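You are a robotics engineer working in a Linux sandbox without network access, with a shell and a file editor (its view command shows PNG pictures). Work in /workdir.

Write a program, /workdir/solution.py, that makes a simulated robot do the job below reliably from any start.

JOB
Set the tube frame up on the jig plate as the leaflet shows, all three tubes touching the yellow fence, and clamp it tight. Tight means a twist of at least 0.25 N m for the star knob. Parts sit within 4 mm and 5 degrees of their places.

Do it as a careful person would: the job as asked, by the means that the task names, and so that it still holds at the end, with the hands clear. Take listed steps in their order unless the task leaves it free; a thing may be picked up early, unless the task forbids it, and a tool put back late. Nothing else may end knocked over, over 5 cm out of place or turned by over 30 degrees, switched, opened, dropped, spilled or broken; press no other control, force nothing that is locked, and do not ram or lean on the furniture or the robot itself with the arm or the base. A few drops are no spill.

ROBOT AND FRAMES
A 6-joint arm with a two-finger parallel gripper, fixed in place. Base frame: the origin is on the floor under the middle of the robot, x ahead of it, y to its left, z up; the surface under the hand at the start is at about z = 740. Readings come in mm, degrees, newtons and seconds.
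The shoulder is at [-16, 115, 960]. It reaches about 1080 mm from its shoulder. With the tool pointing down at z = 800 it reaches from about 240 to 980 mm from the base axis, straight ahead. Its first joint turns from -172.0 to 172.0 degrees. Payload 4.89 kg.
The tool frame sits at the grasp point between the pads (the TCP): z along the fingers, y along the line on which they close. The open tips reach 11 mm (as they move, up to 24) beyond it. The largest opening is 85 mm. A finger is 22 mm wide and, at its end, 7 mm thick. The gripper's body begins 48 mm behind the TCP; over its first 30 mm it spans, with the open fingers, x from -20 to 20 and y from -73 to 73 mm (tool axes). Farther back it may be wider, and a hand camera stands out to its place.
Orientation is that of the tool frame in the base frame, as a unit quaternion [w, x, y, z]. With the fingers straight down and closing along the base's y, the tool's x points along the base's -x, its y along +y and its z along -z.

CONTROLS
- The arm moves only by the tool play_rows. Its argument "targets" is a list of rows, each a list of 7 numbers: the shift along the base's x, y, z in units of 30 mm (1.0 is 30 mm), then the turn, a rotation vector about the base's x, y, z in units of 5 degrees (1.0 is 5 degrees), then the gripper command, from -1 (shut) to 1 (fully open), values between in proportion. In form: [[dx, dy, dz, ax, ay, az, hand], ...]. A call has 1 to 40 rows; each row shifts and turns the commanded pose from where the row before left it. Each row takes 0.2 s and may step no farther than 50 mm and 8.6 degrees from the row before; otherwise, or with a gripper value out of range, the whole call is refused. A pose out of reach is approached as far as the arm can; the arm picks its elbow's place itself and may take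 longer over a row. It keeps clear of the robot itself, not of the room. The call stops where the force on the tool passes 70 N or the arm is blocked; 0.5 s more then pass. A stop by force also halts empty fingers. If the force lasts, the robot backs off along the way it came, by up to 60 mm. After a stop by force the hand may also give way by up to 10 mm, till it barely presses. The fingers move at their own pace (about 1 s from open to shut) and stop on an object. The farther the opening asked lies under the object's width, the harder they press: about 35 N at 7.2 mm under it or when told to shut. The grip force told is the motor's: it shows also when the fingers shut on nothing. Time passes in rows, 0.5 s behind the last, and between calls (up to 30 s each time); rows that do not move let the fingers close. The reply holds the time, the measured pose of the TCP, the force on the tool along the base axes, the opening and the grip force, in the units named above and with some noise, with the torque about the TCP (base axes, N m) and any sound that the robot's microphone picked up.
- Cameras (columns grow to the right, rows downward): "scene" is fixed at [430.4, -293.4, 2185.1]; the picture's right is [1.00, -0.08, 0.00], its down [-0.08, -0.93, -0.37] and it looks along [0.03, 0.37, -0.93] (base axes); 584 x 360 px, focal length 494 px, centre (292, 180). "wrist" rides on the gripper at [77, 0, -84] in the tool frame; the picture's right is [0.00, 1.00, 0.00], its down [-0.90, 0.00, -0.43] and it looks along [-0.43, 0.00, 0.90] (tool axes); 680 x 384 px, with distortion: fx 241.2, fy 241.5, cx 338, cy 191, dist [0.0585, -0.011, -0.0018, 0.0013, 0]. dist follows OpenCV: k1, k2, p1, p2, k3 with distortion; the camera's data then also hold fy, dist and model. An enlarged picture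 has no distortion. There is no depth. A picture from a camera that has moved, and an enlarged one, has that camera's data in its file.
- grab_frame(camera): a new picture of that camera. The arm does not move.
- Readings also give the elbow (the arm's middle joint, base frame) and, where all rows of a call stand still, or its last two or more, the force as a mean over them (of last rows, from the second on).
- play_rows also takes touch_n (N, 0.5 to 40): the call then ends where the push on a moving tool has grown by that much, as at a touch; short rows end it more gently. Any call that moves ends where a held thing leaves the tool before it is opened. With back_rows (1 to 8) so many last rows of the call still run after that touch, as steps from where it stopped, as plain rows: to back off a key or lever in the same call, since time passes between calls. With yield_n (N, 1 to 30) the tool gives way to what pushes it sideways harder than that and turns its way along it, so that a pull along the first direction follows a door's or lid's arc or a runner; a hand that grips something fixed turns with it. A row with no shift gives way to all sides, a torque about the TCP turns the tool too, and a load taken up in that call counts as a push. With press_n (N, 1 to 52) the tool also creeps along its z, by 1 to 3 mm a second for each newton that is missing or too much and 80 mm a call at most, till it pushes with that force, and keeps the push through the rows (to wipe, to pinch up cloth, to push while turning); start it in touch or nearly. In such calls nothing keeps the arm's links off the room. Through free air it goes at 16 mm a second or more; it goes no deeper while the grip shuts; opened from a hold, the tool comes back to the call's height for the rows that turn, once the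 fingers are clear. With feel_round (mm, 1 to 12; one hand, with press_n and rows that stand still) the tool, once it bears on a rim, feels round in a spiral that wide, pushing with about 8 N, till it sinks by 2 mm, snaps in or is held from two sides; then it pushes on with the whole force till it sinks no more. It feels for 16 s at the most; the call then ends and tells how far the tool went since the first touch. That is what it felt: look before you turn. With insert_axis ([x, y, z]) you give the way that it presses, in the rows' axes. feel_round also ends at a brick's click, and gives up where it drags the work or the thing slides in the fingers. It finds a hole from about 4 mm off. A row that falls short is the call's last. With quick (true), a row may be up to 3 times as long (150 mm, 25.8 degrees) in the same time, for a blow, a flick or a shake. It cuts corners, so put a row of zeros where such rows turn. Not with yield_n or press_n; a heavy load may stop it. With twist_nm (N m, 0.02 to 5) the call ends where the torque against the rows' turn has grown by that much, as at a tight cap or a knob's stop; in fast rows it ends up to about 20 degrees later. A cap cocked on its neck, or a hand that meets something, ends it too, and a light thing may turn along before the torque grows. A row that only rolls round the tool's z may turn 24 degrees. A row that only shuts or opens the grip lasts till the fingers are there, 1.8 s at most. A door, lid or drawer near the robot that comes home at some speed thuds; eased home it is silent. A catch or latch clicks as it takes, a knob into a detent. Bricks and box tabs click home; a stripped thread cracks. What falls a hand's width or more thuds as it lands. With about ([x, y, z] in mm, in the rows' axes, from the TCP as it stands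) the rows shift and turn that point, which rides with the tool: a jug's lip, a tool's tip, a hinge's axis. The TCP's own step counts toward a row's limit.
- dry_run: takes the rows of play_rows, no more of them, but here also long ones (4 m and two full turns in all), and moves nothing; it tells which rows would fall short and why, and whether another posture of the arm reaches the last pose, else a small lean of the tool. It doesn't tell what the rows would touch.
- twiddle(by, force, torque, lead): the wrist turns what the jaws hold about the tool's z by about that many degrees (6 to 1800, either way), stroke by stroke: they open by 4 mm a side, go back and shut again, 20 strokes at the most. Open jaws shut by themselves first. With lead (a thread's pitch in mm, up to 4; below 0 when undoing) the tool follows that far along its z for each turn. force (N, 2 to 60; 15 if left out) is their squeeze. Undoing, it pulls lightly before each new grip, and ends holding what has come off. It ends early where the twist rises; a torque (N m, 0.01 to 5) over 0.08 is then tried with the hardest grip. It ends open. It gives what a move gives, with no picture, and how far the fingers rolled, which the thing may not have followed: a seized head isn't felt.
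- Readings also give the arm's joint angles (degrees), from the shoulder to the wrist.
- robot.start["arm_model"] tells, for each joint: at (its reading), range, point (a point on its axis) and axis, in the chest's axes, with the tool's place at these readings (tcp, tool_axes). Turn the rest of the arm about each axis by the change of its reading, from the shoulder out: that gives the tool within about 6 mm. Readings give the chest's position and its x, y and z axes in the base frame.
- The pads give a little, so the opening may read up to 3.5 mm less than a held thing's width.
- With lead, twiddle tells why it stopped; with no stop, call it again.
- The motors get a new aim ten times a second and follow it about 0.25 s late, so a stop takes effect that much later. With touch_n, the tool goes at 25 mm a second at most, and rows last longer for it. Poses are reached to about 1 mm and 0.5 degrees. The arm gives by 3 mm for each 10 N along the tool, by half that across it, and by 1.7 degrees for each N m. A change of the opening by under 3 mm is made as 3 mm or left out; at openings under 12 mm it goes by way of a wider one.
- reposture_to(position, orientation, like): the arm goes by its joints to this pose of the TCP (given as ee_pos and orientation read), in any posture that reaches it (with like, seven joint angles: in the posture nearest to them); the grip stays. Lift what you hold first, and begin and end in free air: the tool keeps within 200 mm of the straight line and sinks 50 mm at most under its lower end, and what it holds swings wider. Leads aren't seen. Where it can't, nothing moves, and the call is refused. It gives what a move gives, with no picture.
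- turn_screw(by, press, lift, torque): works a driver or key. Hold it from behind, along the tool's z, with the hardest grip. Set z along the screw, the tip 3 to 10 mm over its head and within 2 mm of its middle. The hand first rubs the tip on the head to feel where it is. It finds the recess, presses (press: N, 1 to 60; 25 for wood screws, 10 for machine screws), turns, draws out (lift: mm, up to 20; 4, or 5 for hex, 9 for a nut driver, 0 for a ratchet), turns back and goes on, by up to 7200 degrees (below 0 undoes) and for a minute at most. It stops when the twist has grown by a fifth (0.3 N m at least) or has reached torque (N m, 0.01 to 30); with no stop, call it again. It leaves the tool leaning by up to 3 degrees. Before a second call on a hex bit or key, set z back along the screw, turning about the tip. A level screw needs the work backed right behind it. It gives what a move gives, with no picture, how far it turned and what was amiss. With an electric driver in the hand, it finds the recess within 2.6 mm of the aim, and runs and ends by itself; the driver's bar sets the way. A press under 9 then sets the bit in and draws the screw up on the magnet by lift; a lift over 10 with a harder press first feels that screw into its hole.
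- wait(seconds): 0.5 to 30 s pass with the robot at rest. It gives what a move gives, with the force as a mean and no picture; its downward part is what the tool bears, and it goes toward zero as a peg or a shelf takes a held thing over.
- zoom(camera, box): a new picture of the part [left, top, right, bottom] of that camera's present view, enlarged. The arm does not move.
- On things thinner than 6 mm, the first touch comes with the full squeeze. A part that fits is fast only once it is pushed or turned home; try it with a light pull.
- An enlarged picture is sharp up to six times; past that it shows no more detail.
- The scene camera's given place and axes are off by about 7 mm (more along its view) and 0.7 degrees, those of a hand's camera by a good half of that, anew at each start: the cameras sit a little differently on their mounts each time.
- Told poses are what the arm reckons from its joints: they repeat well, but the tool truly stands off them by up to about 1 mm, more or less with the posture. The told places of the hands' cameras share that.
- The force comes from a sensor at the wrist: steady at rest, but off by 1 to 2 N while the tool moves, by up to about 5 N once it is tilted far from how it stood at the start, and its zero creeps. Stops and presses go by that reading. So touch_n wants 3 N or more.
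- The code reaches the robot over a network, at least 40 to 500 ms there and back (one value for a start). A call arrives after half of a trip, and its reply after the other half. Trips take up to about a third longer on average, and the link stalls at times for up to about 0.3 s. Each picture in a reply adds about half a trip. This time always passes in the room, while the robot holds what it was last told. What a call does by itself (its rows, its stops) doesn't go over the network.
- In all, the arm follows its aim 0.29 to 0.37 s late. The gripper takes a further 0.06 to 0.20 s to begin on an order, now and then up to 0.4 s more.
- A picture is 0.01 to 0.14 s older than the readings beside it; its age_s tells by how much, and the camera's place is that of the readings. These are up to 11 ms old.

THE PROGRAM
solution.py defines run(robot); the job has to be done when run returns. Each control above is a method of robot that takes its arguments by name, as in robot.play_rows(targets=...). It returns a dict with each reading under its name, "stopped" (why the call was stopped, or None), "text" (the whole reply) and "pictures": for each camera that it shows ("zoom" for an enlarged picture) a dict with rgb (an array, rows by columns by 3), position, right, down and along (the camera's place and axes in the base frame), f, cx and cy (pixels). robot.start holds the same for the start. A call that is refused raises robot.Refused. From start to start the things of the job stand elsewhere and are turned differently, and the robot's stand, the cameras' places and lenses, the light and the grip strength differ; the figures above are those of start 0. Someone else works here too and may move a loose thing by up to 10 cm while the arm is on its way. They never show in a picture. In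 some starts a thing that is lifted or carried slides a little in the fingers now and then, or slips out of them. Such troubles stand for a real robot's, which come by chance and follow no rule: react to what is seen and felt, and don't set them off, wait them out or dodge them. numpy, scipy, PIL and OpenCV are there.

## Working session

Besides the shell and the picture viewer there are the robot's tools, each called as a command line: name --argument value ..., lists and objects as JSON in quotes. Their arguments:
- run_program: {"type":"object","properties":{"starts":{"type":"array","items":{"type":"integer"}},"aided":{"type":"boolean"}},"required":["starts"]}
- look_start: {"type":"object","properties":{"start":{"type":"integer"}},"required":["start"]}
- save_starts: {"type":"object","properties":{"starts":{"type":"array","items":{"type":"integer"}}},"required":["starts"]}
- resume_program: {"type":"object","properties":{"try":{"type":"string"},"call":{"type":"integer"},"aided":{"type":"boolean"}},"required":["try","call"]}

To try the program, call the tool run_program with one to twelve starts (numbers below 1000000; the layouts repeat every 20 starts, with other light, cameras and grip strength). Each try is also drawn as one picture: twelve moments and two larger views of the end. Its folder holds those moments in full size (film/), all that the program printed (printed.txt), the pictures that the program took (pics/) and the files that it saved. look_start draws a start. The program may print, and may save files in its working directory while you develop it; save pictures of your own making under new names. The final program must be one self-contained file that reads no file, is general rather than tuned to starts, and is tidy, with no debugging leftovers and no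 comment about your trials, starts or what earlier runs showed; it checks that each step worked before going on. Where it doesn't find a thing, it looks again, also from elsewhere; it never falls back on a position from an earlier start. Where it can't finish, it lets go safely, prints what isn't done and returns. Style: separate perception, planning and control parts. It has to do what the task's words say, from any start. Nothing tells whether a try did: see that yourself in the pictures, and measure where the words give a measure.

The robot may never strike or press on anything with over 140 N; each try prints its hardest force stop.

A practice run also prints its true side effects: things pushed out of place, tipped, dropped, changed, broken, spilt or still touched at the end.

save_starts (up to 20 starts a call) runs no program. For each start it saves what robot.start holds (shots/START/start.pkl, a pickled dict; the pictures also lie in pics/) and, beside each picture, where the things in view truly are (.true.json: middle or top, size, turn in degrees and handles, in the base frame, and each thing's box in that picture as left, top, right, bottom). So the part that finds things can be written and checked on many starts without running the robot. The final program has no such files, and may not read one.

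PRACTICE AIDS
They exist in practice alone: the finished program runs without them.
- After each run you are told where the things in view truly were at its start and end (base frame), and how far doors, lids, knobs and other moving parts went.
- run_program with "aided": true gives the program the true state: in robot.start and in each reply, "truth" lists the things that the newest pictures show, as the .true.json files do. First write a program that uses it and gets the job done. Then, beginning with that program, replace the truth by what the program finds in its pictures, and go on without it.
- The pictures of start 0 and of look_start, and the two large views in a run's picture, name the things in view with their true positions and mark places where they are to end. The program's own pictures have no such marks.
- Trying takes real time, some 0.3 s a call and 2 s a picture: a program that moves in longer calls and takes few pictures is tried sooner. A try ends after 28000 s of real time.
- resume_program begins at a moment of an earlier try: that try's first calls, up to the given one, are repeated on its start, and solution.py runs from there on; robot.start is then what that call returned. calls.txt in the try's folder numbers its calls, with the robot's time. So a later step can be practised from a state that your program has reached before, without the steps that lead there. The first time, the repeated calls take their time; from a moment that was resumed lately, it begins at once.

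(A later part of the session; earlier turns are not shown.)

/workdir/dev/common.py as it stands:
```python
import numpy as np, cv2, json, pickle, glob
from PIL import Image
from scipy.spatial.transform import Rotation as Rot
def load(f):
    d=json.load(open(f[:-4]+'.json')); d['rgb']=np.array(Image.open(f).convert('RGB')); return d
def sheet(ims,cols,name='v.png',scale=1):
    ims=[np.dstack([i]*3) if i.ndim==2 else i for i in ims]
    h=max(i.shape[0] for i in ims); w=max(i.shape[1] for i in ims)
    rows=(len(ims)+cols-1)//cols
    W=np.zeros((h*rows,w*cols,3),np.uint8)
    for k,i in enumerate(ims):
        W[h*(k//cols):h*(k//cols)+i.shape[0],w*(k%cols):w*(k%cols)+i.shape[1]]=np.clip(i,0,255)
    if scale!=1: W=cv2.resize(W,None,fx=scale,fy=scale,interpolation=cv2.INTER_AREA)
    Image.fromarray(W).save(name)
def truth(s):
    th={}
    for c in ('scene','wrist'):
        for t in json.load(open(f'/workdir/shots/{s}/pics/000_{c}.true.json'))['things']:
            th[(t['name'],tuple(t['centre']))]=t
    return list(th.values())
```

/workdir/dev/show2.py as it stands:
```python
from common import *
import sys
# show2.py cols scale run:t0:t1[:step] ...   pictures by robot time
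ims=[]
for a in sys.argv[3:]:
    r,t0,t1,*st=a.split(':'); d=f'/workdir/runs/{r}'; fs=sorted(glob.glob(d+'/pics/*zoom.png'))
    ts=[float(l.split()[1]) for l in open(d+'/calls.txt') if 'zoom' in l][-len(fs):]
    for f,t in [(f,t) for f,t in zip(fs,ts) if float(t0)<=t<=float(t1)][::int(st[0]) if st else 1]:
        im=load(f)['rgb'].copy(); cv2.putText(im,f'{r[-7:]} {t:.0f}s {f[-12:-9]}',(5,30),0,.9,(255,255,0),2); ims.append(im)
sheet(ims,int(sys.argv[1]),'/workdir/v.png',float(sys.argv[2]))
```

```bash
cd /workdir/runs && F='confirm|sight|hover|^\[[0-9]*\] ==|review'; echo; grep -v -E "$F" 020_start0/log.txt | cut -c1-130 | sed -n '22,34p'; echo; grep -v -E "$F" 020_start2/log.txt | cut -c1-130 | sed -n '22,27p'; echo;  grep -v -E "$F" 020_start16/log.txt | cut -c1-130 | sed -n '20,23p'; for d in 020_start*; do echo $d $(grep -B4 -E "held thing left" $d/log.txt | grep -E "inspect|TROUBLE" | sed -E 's/.*inspect ([a-z]+ [a-z]+) (\[[^]]*\]).*/\1 \2/; s/.*in (row [0-9]+).*width [0-9.]+ (\[[^]]*\]).*/\1 \2;/'); done; for d in 01[456]_start*; do echo $d $(grep -c "held thing left" $d/printed.txt) $(grep -c "shut " $d/printed.txt); done
```

```text
[219] feel_round stopped in row 2: it sank and bears again, or is held from two sides; the commanded pose i
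[220] lower 0.3
[223] left stop pin [-74.8, -99.7, 12.3] yaw 60.5 tilt 0.4 s1.00
[232] inspect stop pin [342.3, 53.2, -11.5] yaw 23.0 tilt 90.0 s0.97
[243] took width 24.4 N 35.1 held [-0.5  0.  13.3] lean 90 open 41.0
[251] left stop pin [319.4, 79.8, -11.5] yaw -71.6 tilt 90.1 s1.00
[259] inspect stop pin [316.5, 82.5, -11.5] yaw -139.3 tilt 90.0 s0.97
[270] took width 24.4 N 34.4 held [-0.4 -0.  13.8] lean 90 open 41.0
[277] left stop pin [319.6, 110.0, -11.7] yaw 108.5 tilt 89.9 s1.00
[282] inspect stop pin [319.2, 110.0, -11.5] yaw -123.4 tilt 90.0 s0.91
[293] took width 24.4 N 34.5 held [ 0.2 -0.  14.1] lean 90 open 41.0
[301] left stop pin [290.2, 109.5, -11.4] yaw 161.6 tilt 90.1 s1.00
[306] inspect stop pin [290.0, 109.9, -11.5] yaw -129.1 tilt 90.0 s0.96

[298] left stop pin [-74.1, -100.1, 11.7] yaw 75.2 tilt 0.6 s1.00
[304] inspect stop pin [-111.1, -148.7, 2.0] yaw 44.5 tilt 0.0 s0.98
[320] took width 24.9 N 21.8 held [ 0.1  0.  14.1] lean 0 open 41.0
[327] INJECTED drop stop pin [-1.7, -109.8, 48.8] yaw 8.8 tilt 0.2
[327] TROUBLE injected drop width 0.0 [-1.6, -109.6, 62.9] yaw -126.2 tilt 179.8
[345] tumbled 152 [] missing ['stop pin']

[204] took width 24.8 N 25.0 held [ 1.  -0.  26.3] lean 0 open 41.0
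[205] TROUBLE a move was cut short (stopped in row 5: the held thing left the tool; the commanded pose is now the measured o width
[220] tumbled 119 [] missing []
[244] inspect stop pin [114.1, 233.7, -11.5] yaw 172.9 tilt 90.0 s0.89
020_start0
020_start1 row 10 [317.7, -71.5, 68.4]; row 5 [-194.1, 17.3, 55.5]; row 7 [-163.3, -22.0, 73.8]; row 9 [-327.9, -48.3, 67.5];
020_start12
020_start14 stop pin [309.1, 204.7, 2.0] row 4 [305.4, 198.2, 58.3]; row 18 [101.4, 31.3, 66.0]; stop pin [-218.5, -101.2, 2.0] row 4 [-218.6, -101.5, 56.4];
020_start16 row 5 [85.8, -65.3, 74.0];
020_start2 row 7 [269.8, -15.7, 61.9];
020_start4
020_start5
020_start8 row 8 [-247.4, 43.1, 71.1]; clamp bar [360.5, 93.8, -17.0] row 4 [361.6, 94.3, 43.2];
020_start9
014_start2 0 12
015_start2 2 11
016_start0 0 7
016_start1 1 9
016_start3 2 12
016_start5 0 4
016_start8 2 11
016_start9 0 9
```

```bash
cd /workdir/dev && python3 show2.py 3 0.62 020_start16:240:246 020_start14:236:240:2 020_start0:228:250 && echo ok
```

```text
ok
```

View /workdir/v.png

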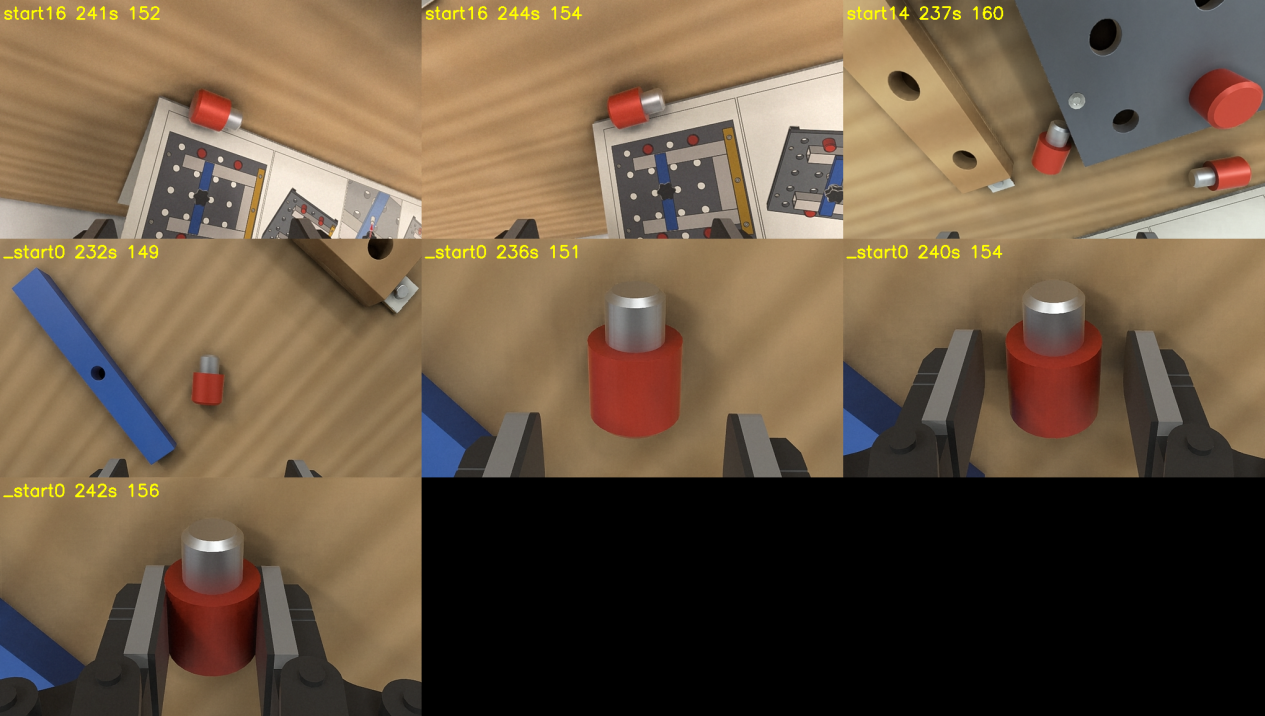

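```bash
cd /workdir/dev && wc -l p*.py dev_tail.py && cat mk.sh && cat cfg.json && cat p0_head.py
```

```text
   350 p0_head.py
   203 p1_view.py
   538 p2_parts.py
    61 p3_plan.py
   303 p3b_plan.py
   168 p4_arm.py
   434 p5_job.py
   123 dev_tail.py
  2180 total
cd /workdir/dev
cat p0_head.py p1_view.py p2_parts.py p3_plan.py p3b_plan.py p4_arm.py p5_job.py > core.py
if [ "$1" = final ]; then cp core.py ../solution.py; else cat core.py dev_tail.py > ../solution.py; fi
cd ..; python3 -c "import solution"
{"drop":{"stop pin":0.12,"long tube":0.3,"short tube":0.35,"clamp bar":0.5,"star knob":0.5},"most":3}
"""Set a tube frame up on a jig plate and clamp it.

The leaflet's steps: four stop pins into the plate, two long tubes against pins and
fence, the short tube between them along the fence, the clamp bar over the stud, the
star knob screwed down on it.

Parts of this file: geometry, perception, planning, control, the job.
Lengths are in mm, angles in degrees, forces in N.  The jig frame has its origin at the
foot of the stud, x away from the fence, z up.
"""
from dataclasses import dataclass
from functools import lru_cache
from itertools import product
from typing import Callable

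import cv2
import numpy as np
from scipy import ndimage
from scipy.optimize import least_squares
from scipy.spatial.transform import Rotation

# ======================================================================================
# Geometry
# ======================================================================================

TABLE_Z_GUESS = 740.0
PLATE_HEIGHT = 24.0
PLATE_X, PLATE_Y = (-160.0, 110.0), (-125.0, 125.0)
FENCE_X, FENCE_Y, FENCE_HEIGHT = (-157.0, -137.0), (-110.0, 110.0), 12.0
HOLE_RADIUS = 8.0
HOLES = np.array([[x, y, 0.0] for x in (-75, -25, 25, 75) for y in (-100, -50, 0, 50, 100)])
STUD_HEIGHT = 56.0
RACK_X, RACK_Y, RACK_HEIGHT = (167.0, 213.0), (-115.0, 115.0), 22.0
BENCH_X, BENCH_Y = (-660.0, 620.0), (-300.0, 420.0)
LEAFLET_WIDTH, LEAFLET_LEAN = 420.0, 30.0

PIN_RADIUS, PIN_HEAD, PIN_SHANK = 12.5, 24.0, 14.0
TUBE_SIDE, LONG_TUBE_LENGTH, SHORT_TUBE_LENGTH = 30.0, 200.0, 113.0
BAR_LENGTH, BAR_WIDTH, BAR_HEIGHT = 170.0, 25.0, 14.0
KNOB_FLATS, KNOB_STAR, KNOB_HUB = 37.0, 15.0, 16.0
THREAD_PITCH = 1.5

CAMERA_IN_TOOL = np.array([77.0, 0.0, -84.0])
FORWARD, LEFT, UP = np.eye(3)
NOUGHT = np.zeros(3)


def turn(axis, degrees):
    """Rotation matrix about an axis."""
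    axis = np.asarray(axis, float)
    return Rotation.from_rotvec(axis / np.linalg.norm(axis) * degrees, degrees=True).as_matrix()


def rotation(vector):
    return Rotation.from_rotvec(vector, degrees=True).as_matrix()


def rotation_vector(matrix):
    return Rotation.from_matrix(matrix).as_rotvec(degrees=True)


def wrap(angle, period=360.0):
    return (angle + period / 2) % period - period / 2


def bearing(vector):
    return float(np.degrees(np.arctan2(vector[1], vector[0])))


def heading(yaw):
    return np.array([np.cos(np.radians(yaw)), np.sin(np.radians(yaw)), 0.0])


def ring(count):
    """Unit vectors round the z axis."""
    angles = np.linspace(0, 2 * np.pi, count, endpoint=False)
    return np.stack([np.cos(angles), np.sin(angles), np.zeros(count)], axis=1)


def tool_down(yaw, lean=0.0):
    """Tool axes, fingers down, camera on the side opposite to `yaw`.

    A positive lean swings the fingers towards the camera's side.
    """
    return turn(UP, yaw) @ np.diag([-1.0, 1.0, -1.0]) @ turn(LEFT, lean)


@dataclass
class Pose:
    """A rigid placement: position p and axes R (columns)."""
    p: np.ndarray
    R: np.ndarray

    @staticmethod
    def flat(position, yaw=0.0):
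        return Pose(np.array(position, float), turn(UP, yaw))

    @property
    def yaw(self):
        return bearing(self.R[:, 0])

    def apply(self, points):
        return np.asarray(points, float) @ self.R.T + self.p

    def local(self, points):
        return (np.asarray(points, float) - self.p) @ self.R

    def inverse(self):
        return Pose(-self.R.T @ self.p, self.R.T)

    def shifted(self, shift):
        return Pose(self.p + shift, self.R)

    def __matmul__(self, other):
        return Pose(self.apply(other.p), self.R @ other.R)


def distance(one, other):
    return float(np.linalg.norm(one.p - other.p))


def angle_between(one, other):
    """The angle between two unit vectors."""
    return float(np.degrees(np.arccos(np.clip(one @ other, -1, 1))))


@dataclass
class Solid:
    """A box whose edges along z are rounded off: a cylinder if it has no flats."""
    pose: Pose
    half: np.ndarray
    radius: float = 0.0

    @staticmethod
    def box(x, y, z):
        spans = np.array([x, y, z], float)
        return Solid(Pose.flat(spans.mean(axis=1)), np.abs(spans[:, 1] - spans[:, 0]) / 2)

    @staticmethod
    def cylinder(radius, z):
        return Solid(Pose.flat([0, 0, np.mean(z)]), np.array([0, 0, abs(z[1] - z[0]) / 2]), radius)

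    def placed(self, pose):
        return Solid(pose @ self.pose, self.half, self.radius)

    def grown(self, margins):
        return Solid(self.pose, self.half + margins, self.radius)

    def distance(self, points):
        """Signed distance from the surface, negative inside."""
        q = np.abs(self.pose.local(points)) - self.half
        x, y, top = q[..., 0], q[..., 1], q[..., 2]
        side = np.hypot(np.maximum(x, 0), np.maximum(y, 0)) + np.minimum(np.maximum(x, y), 0) - self.radius
        return np.hypot(np.maximum(side, 0), np.maximum(top, 0)) + np.minimum(np.maximum(side, top), 0)

    def skin(self, spacing):
        """Points all over the surface."""
        reach = self.half + [self.radius, self.radius, 0]
        grid = np.array(list(product(*(np.linspace(-r, r, int(np.ceil(2 * r / spacing)) + 1) for r in reach))))
        grid = grid[np.any(np.isclose(np.abs(grid), reach), axis=1)]
        if self.radius:
            grid[:, :2] *= np.minimum(1, self.radius / np.maximum(np.hypot(grid[:, 0], grid[:, 1]), 1e-6))[:, None]
        return self.pose.apply(grid)


def clearance(points, solids):
    """Each point's distance from the nearest solid."""
    return np.min([solid.distance(points) for solid in solids] or [np.full(points.shape[:-1], np.inf)], axis=0)


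def tip_reach(opening):
    """How far the finger tips reach beyond the TCP."""
    return float(np.interp(opening, [0, 25, 37, 45, 55, 70, 85], [24, 23.8, 23, 22, 20.2, 16.5, 11]))


def finger_solids(opening):
    """Pads, their backs and the knuckles, in the tool frame."""
    tip, face = tip_reach(opening), opening / 2
    return [Solid.box((-half_width, half_width), (side * (face + inner), side * (face + outer)), (tip - top, tip - bottom))
            for half_width, inner, outer, bottom, top in ((11, 0, 7, 0, 38), (8, 7, 13.2, 6, 43), (14, 0, 13, 38, 62),
                                                          (11, 13, 33, 44, 62))
            for side in (-1, 1)]


def palm_solids():
    """Linkage, housing, camera and wrist flange, in the tool frame."""
    return [Solid.box((-19, 19), (-70, 70), (-95, -46)), Solid.box((-55, 0), (-20, 20), (-122, -84)),
            Solid.box((30, 100), (-20, 20), (-125, -82)), Solid.cylinder(42, (-200, -90))]


def jig_solids():
    """Plate, fence, stud and pin rack, in the jig frame."""
    table = -PLATE_HEIGHT
    return [Solid.box(PLATE_X, PLATE_Y, (table, 0)), Solid.box(FENCE_X, FENCE_Y, (0, FENCE_HEIGHT)),
            Solid.cylinder(10, (0, 8)), Solid.cylinder(5, (0, STUD_HEIGHT)),
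            Solid.box(RACK_X, RACK_Y, (table, table + RACK_HEIGHT)), Solid.box((178, 202), (-138, 138), (table, table + 6))]


def leaflet_solids():
    """The leaning board and its prop; the origin is the middle of its lower edge, y points behind it."""
    x = (-LEAFLET_WIDTH / 2 - 3, LEAFLET_WIDTH / 2 + 3)
    board = Solid.box(x, (0, 25), (0, 310)).placed(Pose(NOUGHT, turn(FORWARD, -LEAFLET_LEAN)))
    return [board, Solid.box(x, (40, 195), (0, 65)), Solid.box(x, (90, 190), (0, 150)), Solid.box(x, (140, 180), (0, 240))]


@dataclass(eq=False)
class Shape:
    """A kind of part, centred on the piece of it that is gripped.

    `hull` spans the outline that stands out in a picture.  `tint` combines the colour channels
    so that the part is brighter than what is round it; blur makes it look smaller there by
    `shrinkage` pixels.  `rests` are the ways in which it can lie (axes, height of its centre),
    the proper one first.  `size` is that of the gripped piece.
    """
    name: str
    count: int
    solids: list
    hull: np.ndarray
    tint: Callable
    shrinkage: float
    rests: list
    size: tuple
    is_round: bool = False
    longest_edge: float = np.inf

    @property
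    def length(self):
        return max(self.size)


def redness(red, green, _blue):
    return red - 1.3 * green


def blueness(red, _green, blue):
    return blue - red


def steeliness(_red, _green, blue):
    return blue


def blackness(red, green, blue):
    return -green - 1.5 * np.abs(red - 0.9 * blue)


def beam_shape(name, count, length, width, height, tint, shrinkage, outline_levels):
    hull = np.array(list(product((-length / 2, length / 2), (-width / 2, width / 2), outline_levels)))
    rests = [(np.eye(3), height / 2)] + [(turn(FORWARD, 90), width / 2)] * (width != height)
    body = Solid.box((-length / 2, length / 2), (-width / 2, width / 2), (-height / 2, height / 2))
    return Shape(name, count, [body], hull, tint, shrinkage, rests, (length, width, height))


def pin_shape():
    half, chamfer = PIN_HEAD / 2, 2.0
    hull = np.concatenate([ring(48) * radius + UP * z for radius, z in
                           ((PIN_RADIUS, -half), (PIN_RADIUS, half - chamfer), (PIN_RADIUS - chamfer, half))])
    solids = [Solid.cylinder(PIN_RADIUS, (-half, half)), Solid.cylinder(HOLE_RADIUS, (-half - PIN_SHANK, -half))]
    rests = [(np.eye(3), half + PIN_SHANK), (turn(LEFT, 90), PIN_RADIUS), (turn(LEFT, 180), half)]
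    return Shape("stop pin", 4, solids, hull, redness, 0.3, rests, (2 * PIN_RADIUS, 2 * PIN_RADIUS, PIN_HEAD), True)


def knob_shape():
    half = KNOB_STAR / 2
    star = ring(96) * (18.5 + 2.4 * np.cos(6 * np.linspace(0, 2 * np.pi, 96, endpoint=False)))[:, None]
    hull = np.concatenate([star + UP * half, star - UP * half, ring(48) * 10.7 - UP * (half + KNOB_HUB)])
    solids = [Solid.cylinder(20.5, (-half, half)), Solid.cylinder(10.7, (-half - KNOB_HUB, -half))]
    rests = [(np.eye(3), half + KNOB_HUB), (turn(LEFT, 90) @ turn(UP, 90), KNOB_FLATS / 2), (turn(LEFT, 180), half)]
    return Shape("star knob", 1, solids, hull, blackness, 0.4, rests, (42.0, KNOB_FLATS, KNOB_STAR), True, 3.0)


PIN = pin_shape()
KNOB = knob_shape()
LONG_TUBE = beam_shape("long tube", 2, LONG_TUBE_LENGTH, TUBE_SIDE, TUBE_SIDE, steeliness, 0.0, [TUBE_SIDE / 2])
SHORT_TUBE = beam_shape("short tube", 1, SHORT_TUBE_LENGTH, TUBE_SIDE, TUBE_SIDE, steeliness, 0.0, [TUBE_SIDE / 2])
BAR = beam_shape("clamp bar", 1, BAR_LENGTH, BAR_WIDTH, BAR_HEIGHT, blueness, 0.0, [-BAR_HEIGHT / 2, BAR_HEIGHT / 2])
TUBES = (LONG_TUBE, SHORT_TUBE)
SHAPES = (PIN, *TUBES, BAR, KNOB)


@dataclass(eq=False)
class Part:
    """A part where it was seen; `support` (0 to 1) is the share of its outline that the pictures bear out."""
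    shape: Shape
    pose: Pose
    support: float = 0.0

    @property
    def tilt(self):
        return angle_between(self.pose.R[:, 2], UP)

    def solids(self):
        return [solid.placed(self.pose) for solid in self.shape.solids]

    def blinds(self):
        """The pieces of the part that may hide some of its own outline."""
        return self.solids()[1:] if self.shape is PIN else []

    def points(self):
        return self.pose.apply(part_points(self.shape))

    def righted(self):
        """The same part; of a beam's like faces, the one that lies uppermost is taken for its top."""
        _, width, height = self.shape.size
        rolls = (0,) if self.shape.is_round else range(0, 360, 90 if width == height else 180)
        axes = max((self.pose.R @ turn(FORWARD, roll) for roll in rolls), key=lambda axes: axes[2, 2])
        return Part(self.shape, Pose(self.pose.p, axes), self.support)


@lru_cache(maxsize=None)
def part_points(shape):
    return np.concatenate([solid.skin(7.0) for solid in shape.solids])


@dataclass(eq=False)
class Step:
    """One part of the leaflet and its place in the jig frame.

    On its way down the part may first meet something `rim` over that place.  A tube is set down
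    off its place by `landing` and then pushed home; each of `pushes` is a point of its side and a
    direction.  Within `play` of its place the part counts as put on.
    """
    shape: Shape
    place: Pose
    rim: float
    landing: tuple = (0.0, 0.0, 0.0)
    pushes: tuple = ()
    play: tuple = (3.0, 3.0, 3.0)


def pin_step(x, y):
    return Step(PIN, Pose.flat([x, y, PIN_HEAD / 2]), PIN_SHANK)


def long_tube_step(side):
    y = side * (100 - PIN_RADIUS - TUBE_SIDE / 2)
    pushes = (((FENCE_X[1] + LONG_TUBE_LENGTH, y, 0), -FORWARD), ((-42, y - side * TUBE_SIDE / 2, 0), side * LEFT))
    return Step(LONG_TUBE, Pose.flat([FENCE_X[1] + LONG_TUBE_LENGTH / 2, y, TUBE_SIDE / 2]), PIN_HEAD,
                (3.0, -2.5 * side, 0.0), pushes, (7.0, 6.0, 4.0))


SHORT_TUBE_STEP = Step(SHORT_TUBE, Pose.flat([FENCE_X[1] + TUBE_SIDE / 2, 0, TUBE_SIDE / 2], 90), TUBE_SIDE,
                       (3.5, 0.0, 0.0), (((FENCE_X[1] + TUBE_SIDE, 0, 0), -FORWARD),), (7.0, 4.0, 4.0))
BAR_STEP = Step(BAR, Pose.flat([0, 0, TUBE_SIDE + BAR_HEIGHT / 2], 90), STUD_HEIGHT - TUBE_SIDE)
KNOB_STEP = Step(KNOB, Pose.flat([0, 0, TUBE_SIDE + BAR_HEIGHT + KNOB_HUB + KNOB_STAR / 2]),
                 STUD_HEIGHT - TUBE_SIDE - BAR_HEIGHT, play=(2.5, 2.5, 12.0))
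STEPS = ([pin_step(x, y) for y in (100, -100) for x in (-75, 25)]
         + [long_tube_step(1), long_tube_step(-1), SHORT_TUBE_STEP, BAR_STEP, KNOB_STEP])
```

```bash
cd /workdir/dev && cat p1_view.py
```

```text
# ======================================================================================
# Perception: pictures
# ======================================================================================

class View:
    """A picture and the camera that took it.

    `mount` corrects the told camera: shift and rotation vector in the camera's own axes.
    `screens` are solids that may stand in the way of the camera.
    """

    def __init__(self, picture, mount=np.zeros(6), screens=()):
        self.screens = list(screens)
        self.rgb = np.asarray(picture["rgb"], np.float32)
        axes = np.array([picture["right"], picture["down"], picture["along"]], float).T
        self.told = Pose(np.array(picture["position"], float), Rotation.from_matrix(axes).as_matrix())
        self.f = float(picture["f"])
        self.centre = np.array([picture["cx"], picture["cy"]], float)
        if "dist" in picture:
            lens = np.array([[self.f, 0, self.centre[0]],
                             [0, picture.get("fy", self.f), self.centre[1]], [0, 0, 1.0]])
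            ideal = lens.copy()
            ideal[1, 1] = self.f
            self.rgb = cv2.undistort(self.rgb, lens, np.array(picture["dist"], float), None, ideal)
        self.tints = {}
        self.remount(mount)

    def remount(self, mount):
        self.camera = self.told @ Pose(np.asarray(mount[:3]), rotation(mount[3:6]))

    def project(self, points):
        q = self.camera.local(points)
        return q[..., :2] / np.maximum(q[..., 2:], 1e-3) * self.f + self.centre

    def on_level(self, pixels, z):
        """Where the rays through these pixels meet the level plane at height z."""
        flat = (np.asarray(pixels, float) - self.centre) / self.f
        rays = np.concatenate([flat, np.ones(flat.shape[:-1] + (1,))], axis=-1) @ self.camera.R.T
        return self.camera.p + rays * ((z - self.camera.p[2]) / np.minimum(rays[..., 2:], -1e-3))

    def contains(self, points, border=2):
        uv = self.project(points)
        height, width = self.rgb.shape[:2]
        return ((uv[..., 0] >= border) & (uv[..., 0] < width - border)
                & (uv[..., 1] >= border) & (uv[..., 1] < height - border))

    def read(self, pixels, image):
        """Values of a map of the picture's size at these pixels; NaN outside of it."""
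        grid = np.clip(pixels, -1e4, 1e4).astype(np.float32).reshape(-1, pixels.shape[-2], 2)
        values = cv2.remap(image, grid[..., 0], grid[..., 1], cv2.INTER_LINEAR, borderValue=(np.nan,) * 4)
        return values.reshape(pixels.shape[:-1] + image.shape[2:])

    def sample(self, points, image=None):
        """Values of the picture, or of a map of its size, at 3D points."""
        return self.read(self.project(points), self.rgb if image is None else image)

    def shows(self, points, solids=()):
        """Whether each point is in the picture, with no screen and none of the solids before it."""
        shares = np.concatenate([np.linspace(0.02, 0.2, 10), np.linspace(0.24, 0.92, 18)])
        rays = points[:, None] + (self.camera.p - points)[:, None] * shares[None, :, None]
        return self.contains(points) & (clearance(rays, self.screens + list(solids)).min(axis=1) > -1.0)

    def mm_per_pixel(self, points):
        return self.camera.local(points)[..., 2] / self.f

    def tinted(self, tint):
        """A tint's map, scaled so that the brightness of the picture does not matter."""
        if tint not in self.tints:
            self.tints[tint] = tint(*cv2.split(self.rgb)) / max(float(self.rgb.mean()), 40.0)
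        return self.tints[tint]


def hsv_of(rgb):
    """Hue (degrees), saturation and value (0 to 1)."""
    hsv = cv2.cvtColor(np.nan_to_num(rgb).astype(np.float32) / 255, cv2.COLOR_RGB2HSV)
    return hsv[..., 0], hsv[..., 1], hsv[..., 2]


def blobs(mask, least):
    """Pixel coordinates (column, row) of each connected region with at least so many pixels."""
    count, labels, stats, _ = cv2.connectedComponentsWithStats(mask.astype(np.uint8))
    return [np.argwhere(labels == k)[:, ::-1].astype(float)
            for k in range(1, count) if stats[k, cv2.CC_STAT_AREA] >= least]


def bounding_rectangle(points):
    """Centre, length, width and direction of the smallest rectangle round level points."""
    centre, (a, b), angle = cv2.minAreaRect(points[:, :2].astype(np.float32))
    return np.array(centre), max(a, b), min(a, b), angle if a >= b else angle + 90


def disc(radius):
    size = 2 * int(round(radius)) + 1
    return cv2.getStructuringElement(cv2.MORPH_ELLIPSE, (size, size))


# ======================================================================================
# Perception: the jig
# ======================================================================================

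def find_jig_roughly(view, plate_z):
    """The jig frame from its yellow fence and the grey plate beside it, or None."""
    hue, saturation, value = hsv_of(view.rgb)
    yellowish = (hue > 33) & (hue < 64) & (value > 0.3)
    grey = (((saturation < 0.25) | (np.abs(hue - 215) < 45)) & (value < 0.62)).astype(np.float32)
    patch = np.stack(np.meshgrid(np.linspace(-110, 90, 12), np.linspace(-100, 100, 12), [0.0]), -1).reshape(-1, 3)
    best, best_score = None, 0.0
    for least in np.arange(0.4, 0.81, 0.05):
        yellow = cv2.morphologyEx((yellowish & (saturation > least)).astype(np.uint8), cv2.MORPH_CLOSE, disc(3))
        for pixels in blobs(yellow, 40):
            centre, length, width, direction = bounding_rectangle(view.on_level(pixels, plate_z + FENCE_HEIGHT))
            if not (180 < length < 260 and 8 < width < 45):
                continue
            sides = [Pose.flat(np.append(centre, plate_z) - np.mean(FENCE_X) * heading(yaw), yaw)
                     for yaw in (direction + 90, direction - 90)]
            greys = [np.nan_to_num(view.sample(side.apply(patch), grey)).mean() for side in sides]
            score = max(greys) - abs(length - np.ptp(FENCE_Y)) / 100 - width / 200
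            if max(greys) > max(0.6, min(greys) + 0.15) and score > best_score:
                best, best_score = sides[int(np.argmax(greys))], score
    return best


def dark_spots(view, z):
    """Centres, on the level z, of the dark spots that are about as large as a plate hole."""
    grey = view.rgb.mean(axis=2)
    dark = grey < 0.6 * cv2.medianBlur(grey.astype(np.uint8), 61)
    spots = []
    for pixels in blobs(cv2.morphologyEx(dark.astype(np.uint8), cv2.MORPH_OPEN, disc(1)), 20):
        centre, length, width, _ = bounding_rectangle(view.on_level(pixels, z))
        if 8 < width and length < 22:
            spots.append(np.append(centre, z))
    return np.array(spots).reshape(-1, 3)


def snap_to_holes(view, jig):
    """Move a rough jig frame onto the hole pattern that the view shows, or None."""
    spots = dark_spots(view, jig.p[2])
    if len(spots) < 10:
        return None
    best, best_count = None, 9
    for yaw in jig.yaw + np.arange(-8, 8.1, 2):
        holes = Pose.flat(jig.p, yaw).apply(HOLES)
        offsets = (spots[:, None] - holes[None]).reshape(-1, 3)
        for shift in offsets[np.linalg.norm(offsets, axis=1) < 35]:
            count = np.sum(np.linalg.norm(offsets - shift, axis=1) < 7)
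            if count > best_count:
                best, best_count = Pose.flat(jig.p + shift, yaw), count
    if best is None:
        return None
    distances = np.linalg.norm(spots[:, None] - best.apply(HOLES)[None], axis=2)
    spot_index, hole_index = np.nonzero(distances < 9)
    pixels = view.project(spots[spot_index])
    fit = least_squares(lambda x: (view.project(Pose.flat(x[:3], x[3]).apply(HOLES[hole_index])) - pixels).ravel(),
                        np.append(best.p, best.yaw), loss="soft_l1")
    return Pose.flat(fit.x[:3], fit.x[3])


def fit_hole(view, centre, radius=HOLE_RADIUS, reach=5.0):
    """Centre of the dark, level hole of this radius near `centre`, or None."""
    rays = ring(48)
    design = np.column_stack([rays[:, :2], np.ones(len(rays))])
    for window in (reach, 2.0, 1.3):
        radii = np.arange(radius - window, radius + window, 0.1)
        profiles = view.sample(centre + rays[:, None] * radii[None, :, None]).mean(axis=2)
        if np.isnan(profiles).any():
            return None
        slopes = ndimage.gaussian_filter1d(profiles, 2.5, axis=1, order=1, mode="nearest")
        found = radii[slopes.argmax(axis=1)]
        solution = np.array([0.0, 0.0, radius])
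        for scale in (2.0, 1.0, 0.5, 0.25, 0.25):
            weights = 1 / np.sqrt(1 + ((design @ solution - found) / scale) ** 2)
            solution = np.linalg.lstsq(design * weights[:, None], found * weights, rcond=None)[0]
        centre = centre + [solution[0], solution[1], 0.0]
    scatter = np.percentile(np.abs(design @ solution - found), 80)
    return centre if scatter < 0.5 and abs(solution[2] - radius) < 0.6 else None


def sight_holes(view, jig):
    """Jig-frame places and pixels of the plate holes that show in full."""
    places, pixels = [], []
    for hole in HOLES:
        centre = fit_hole(view, jig.apply(hole))
        if centre is not None:
            places.append(hole)
            pixels.append(view.project(centre))
    return np.array(places).reshape(-1, 3), np.array(pixels).reshape(-1, 2)


def calibrate(sightings, jig):
    """Jig frame, camera mount and residual (pixels) from (view, places, pixels) of several poses."""
    def residuals(x):
        frame = Pose.flat(x[6:9], x[9])
        errors = [x[:3] / 10, x[3:6]]
        for view, places, pixels in sightings:
            view.remount(x[:6])
            errors.append((view.project(frame.apply(places)) - pixels).ravel())
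        return np.concatenate(errors)

    fit = least_squares(residuals, np.concatenate([np.zeros(6), jig.p, [jig.yaw]]), loss="soft_l1", f_scale=0.4)
    error = float(np.median(np.abs(residuals(fit.x)[6:])))
    return Pose.flat(fit.x[6:9], fit.x[9]), fit.x[:6], error
```

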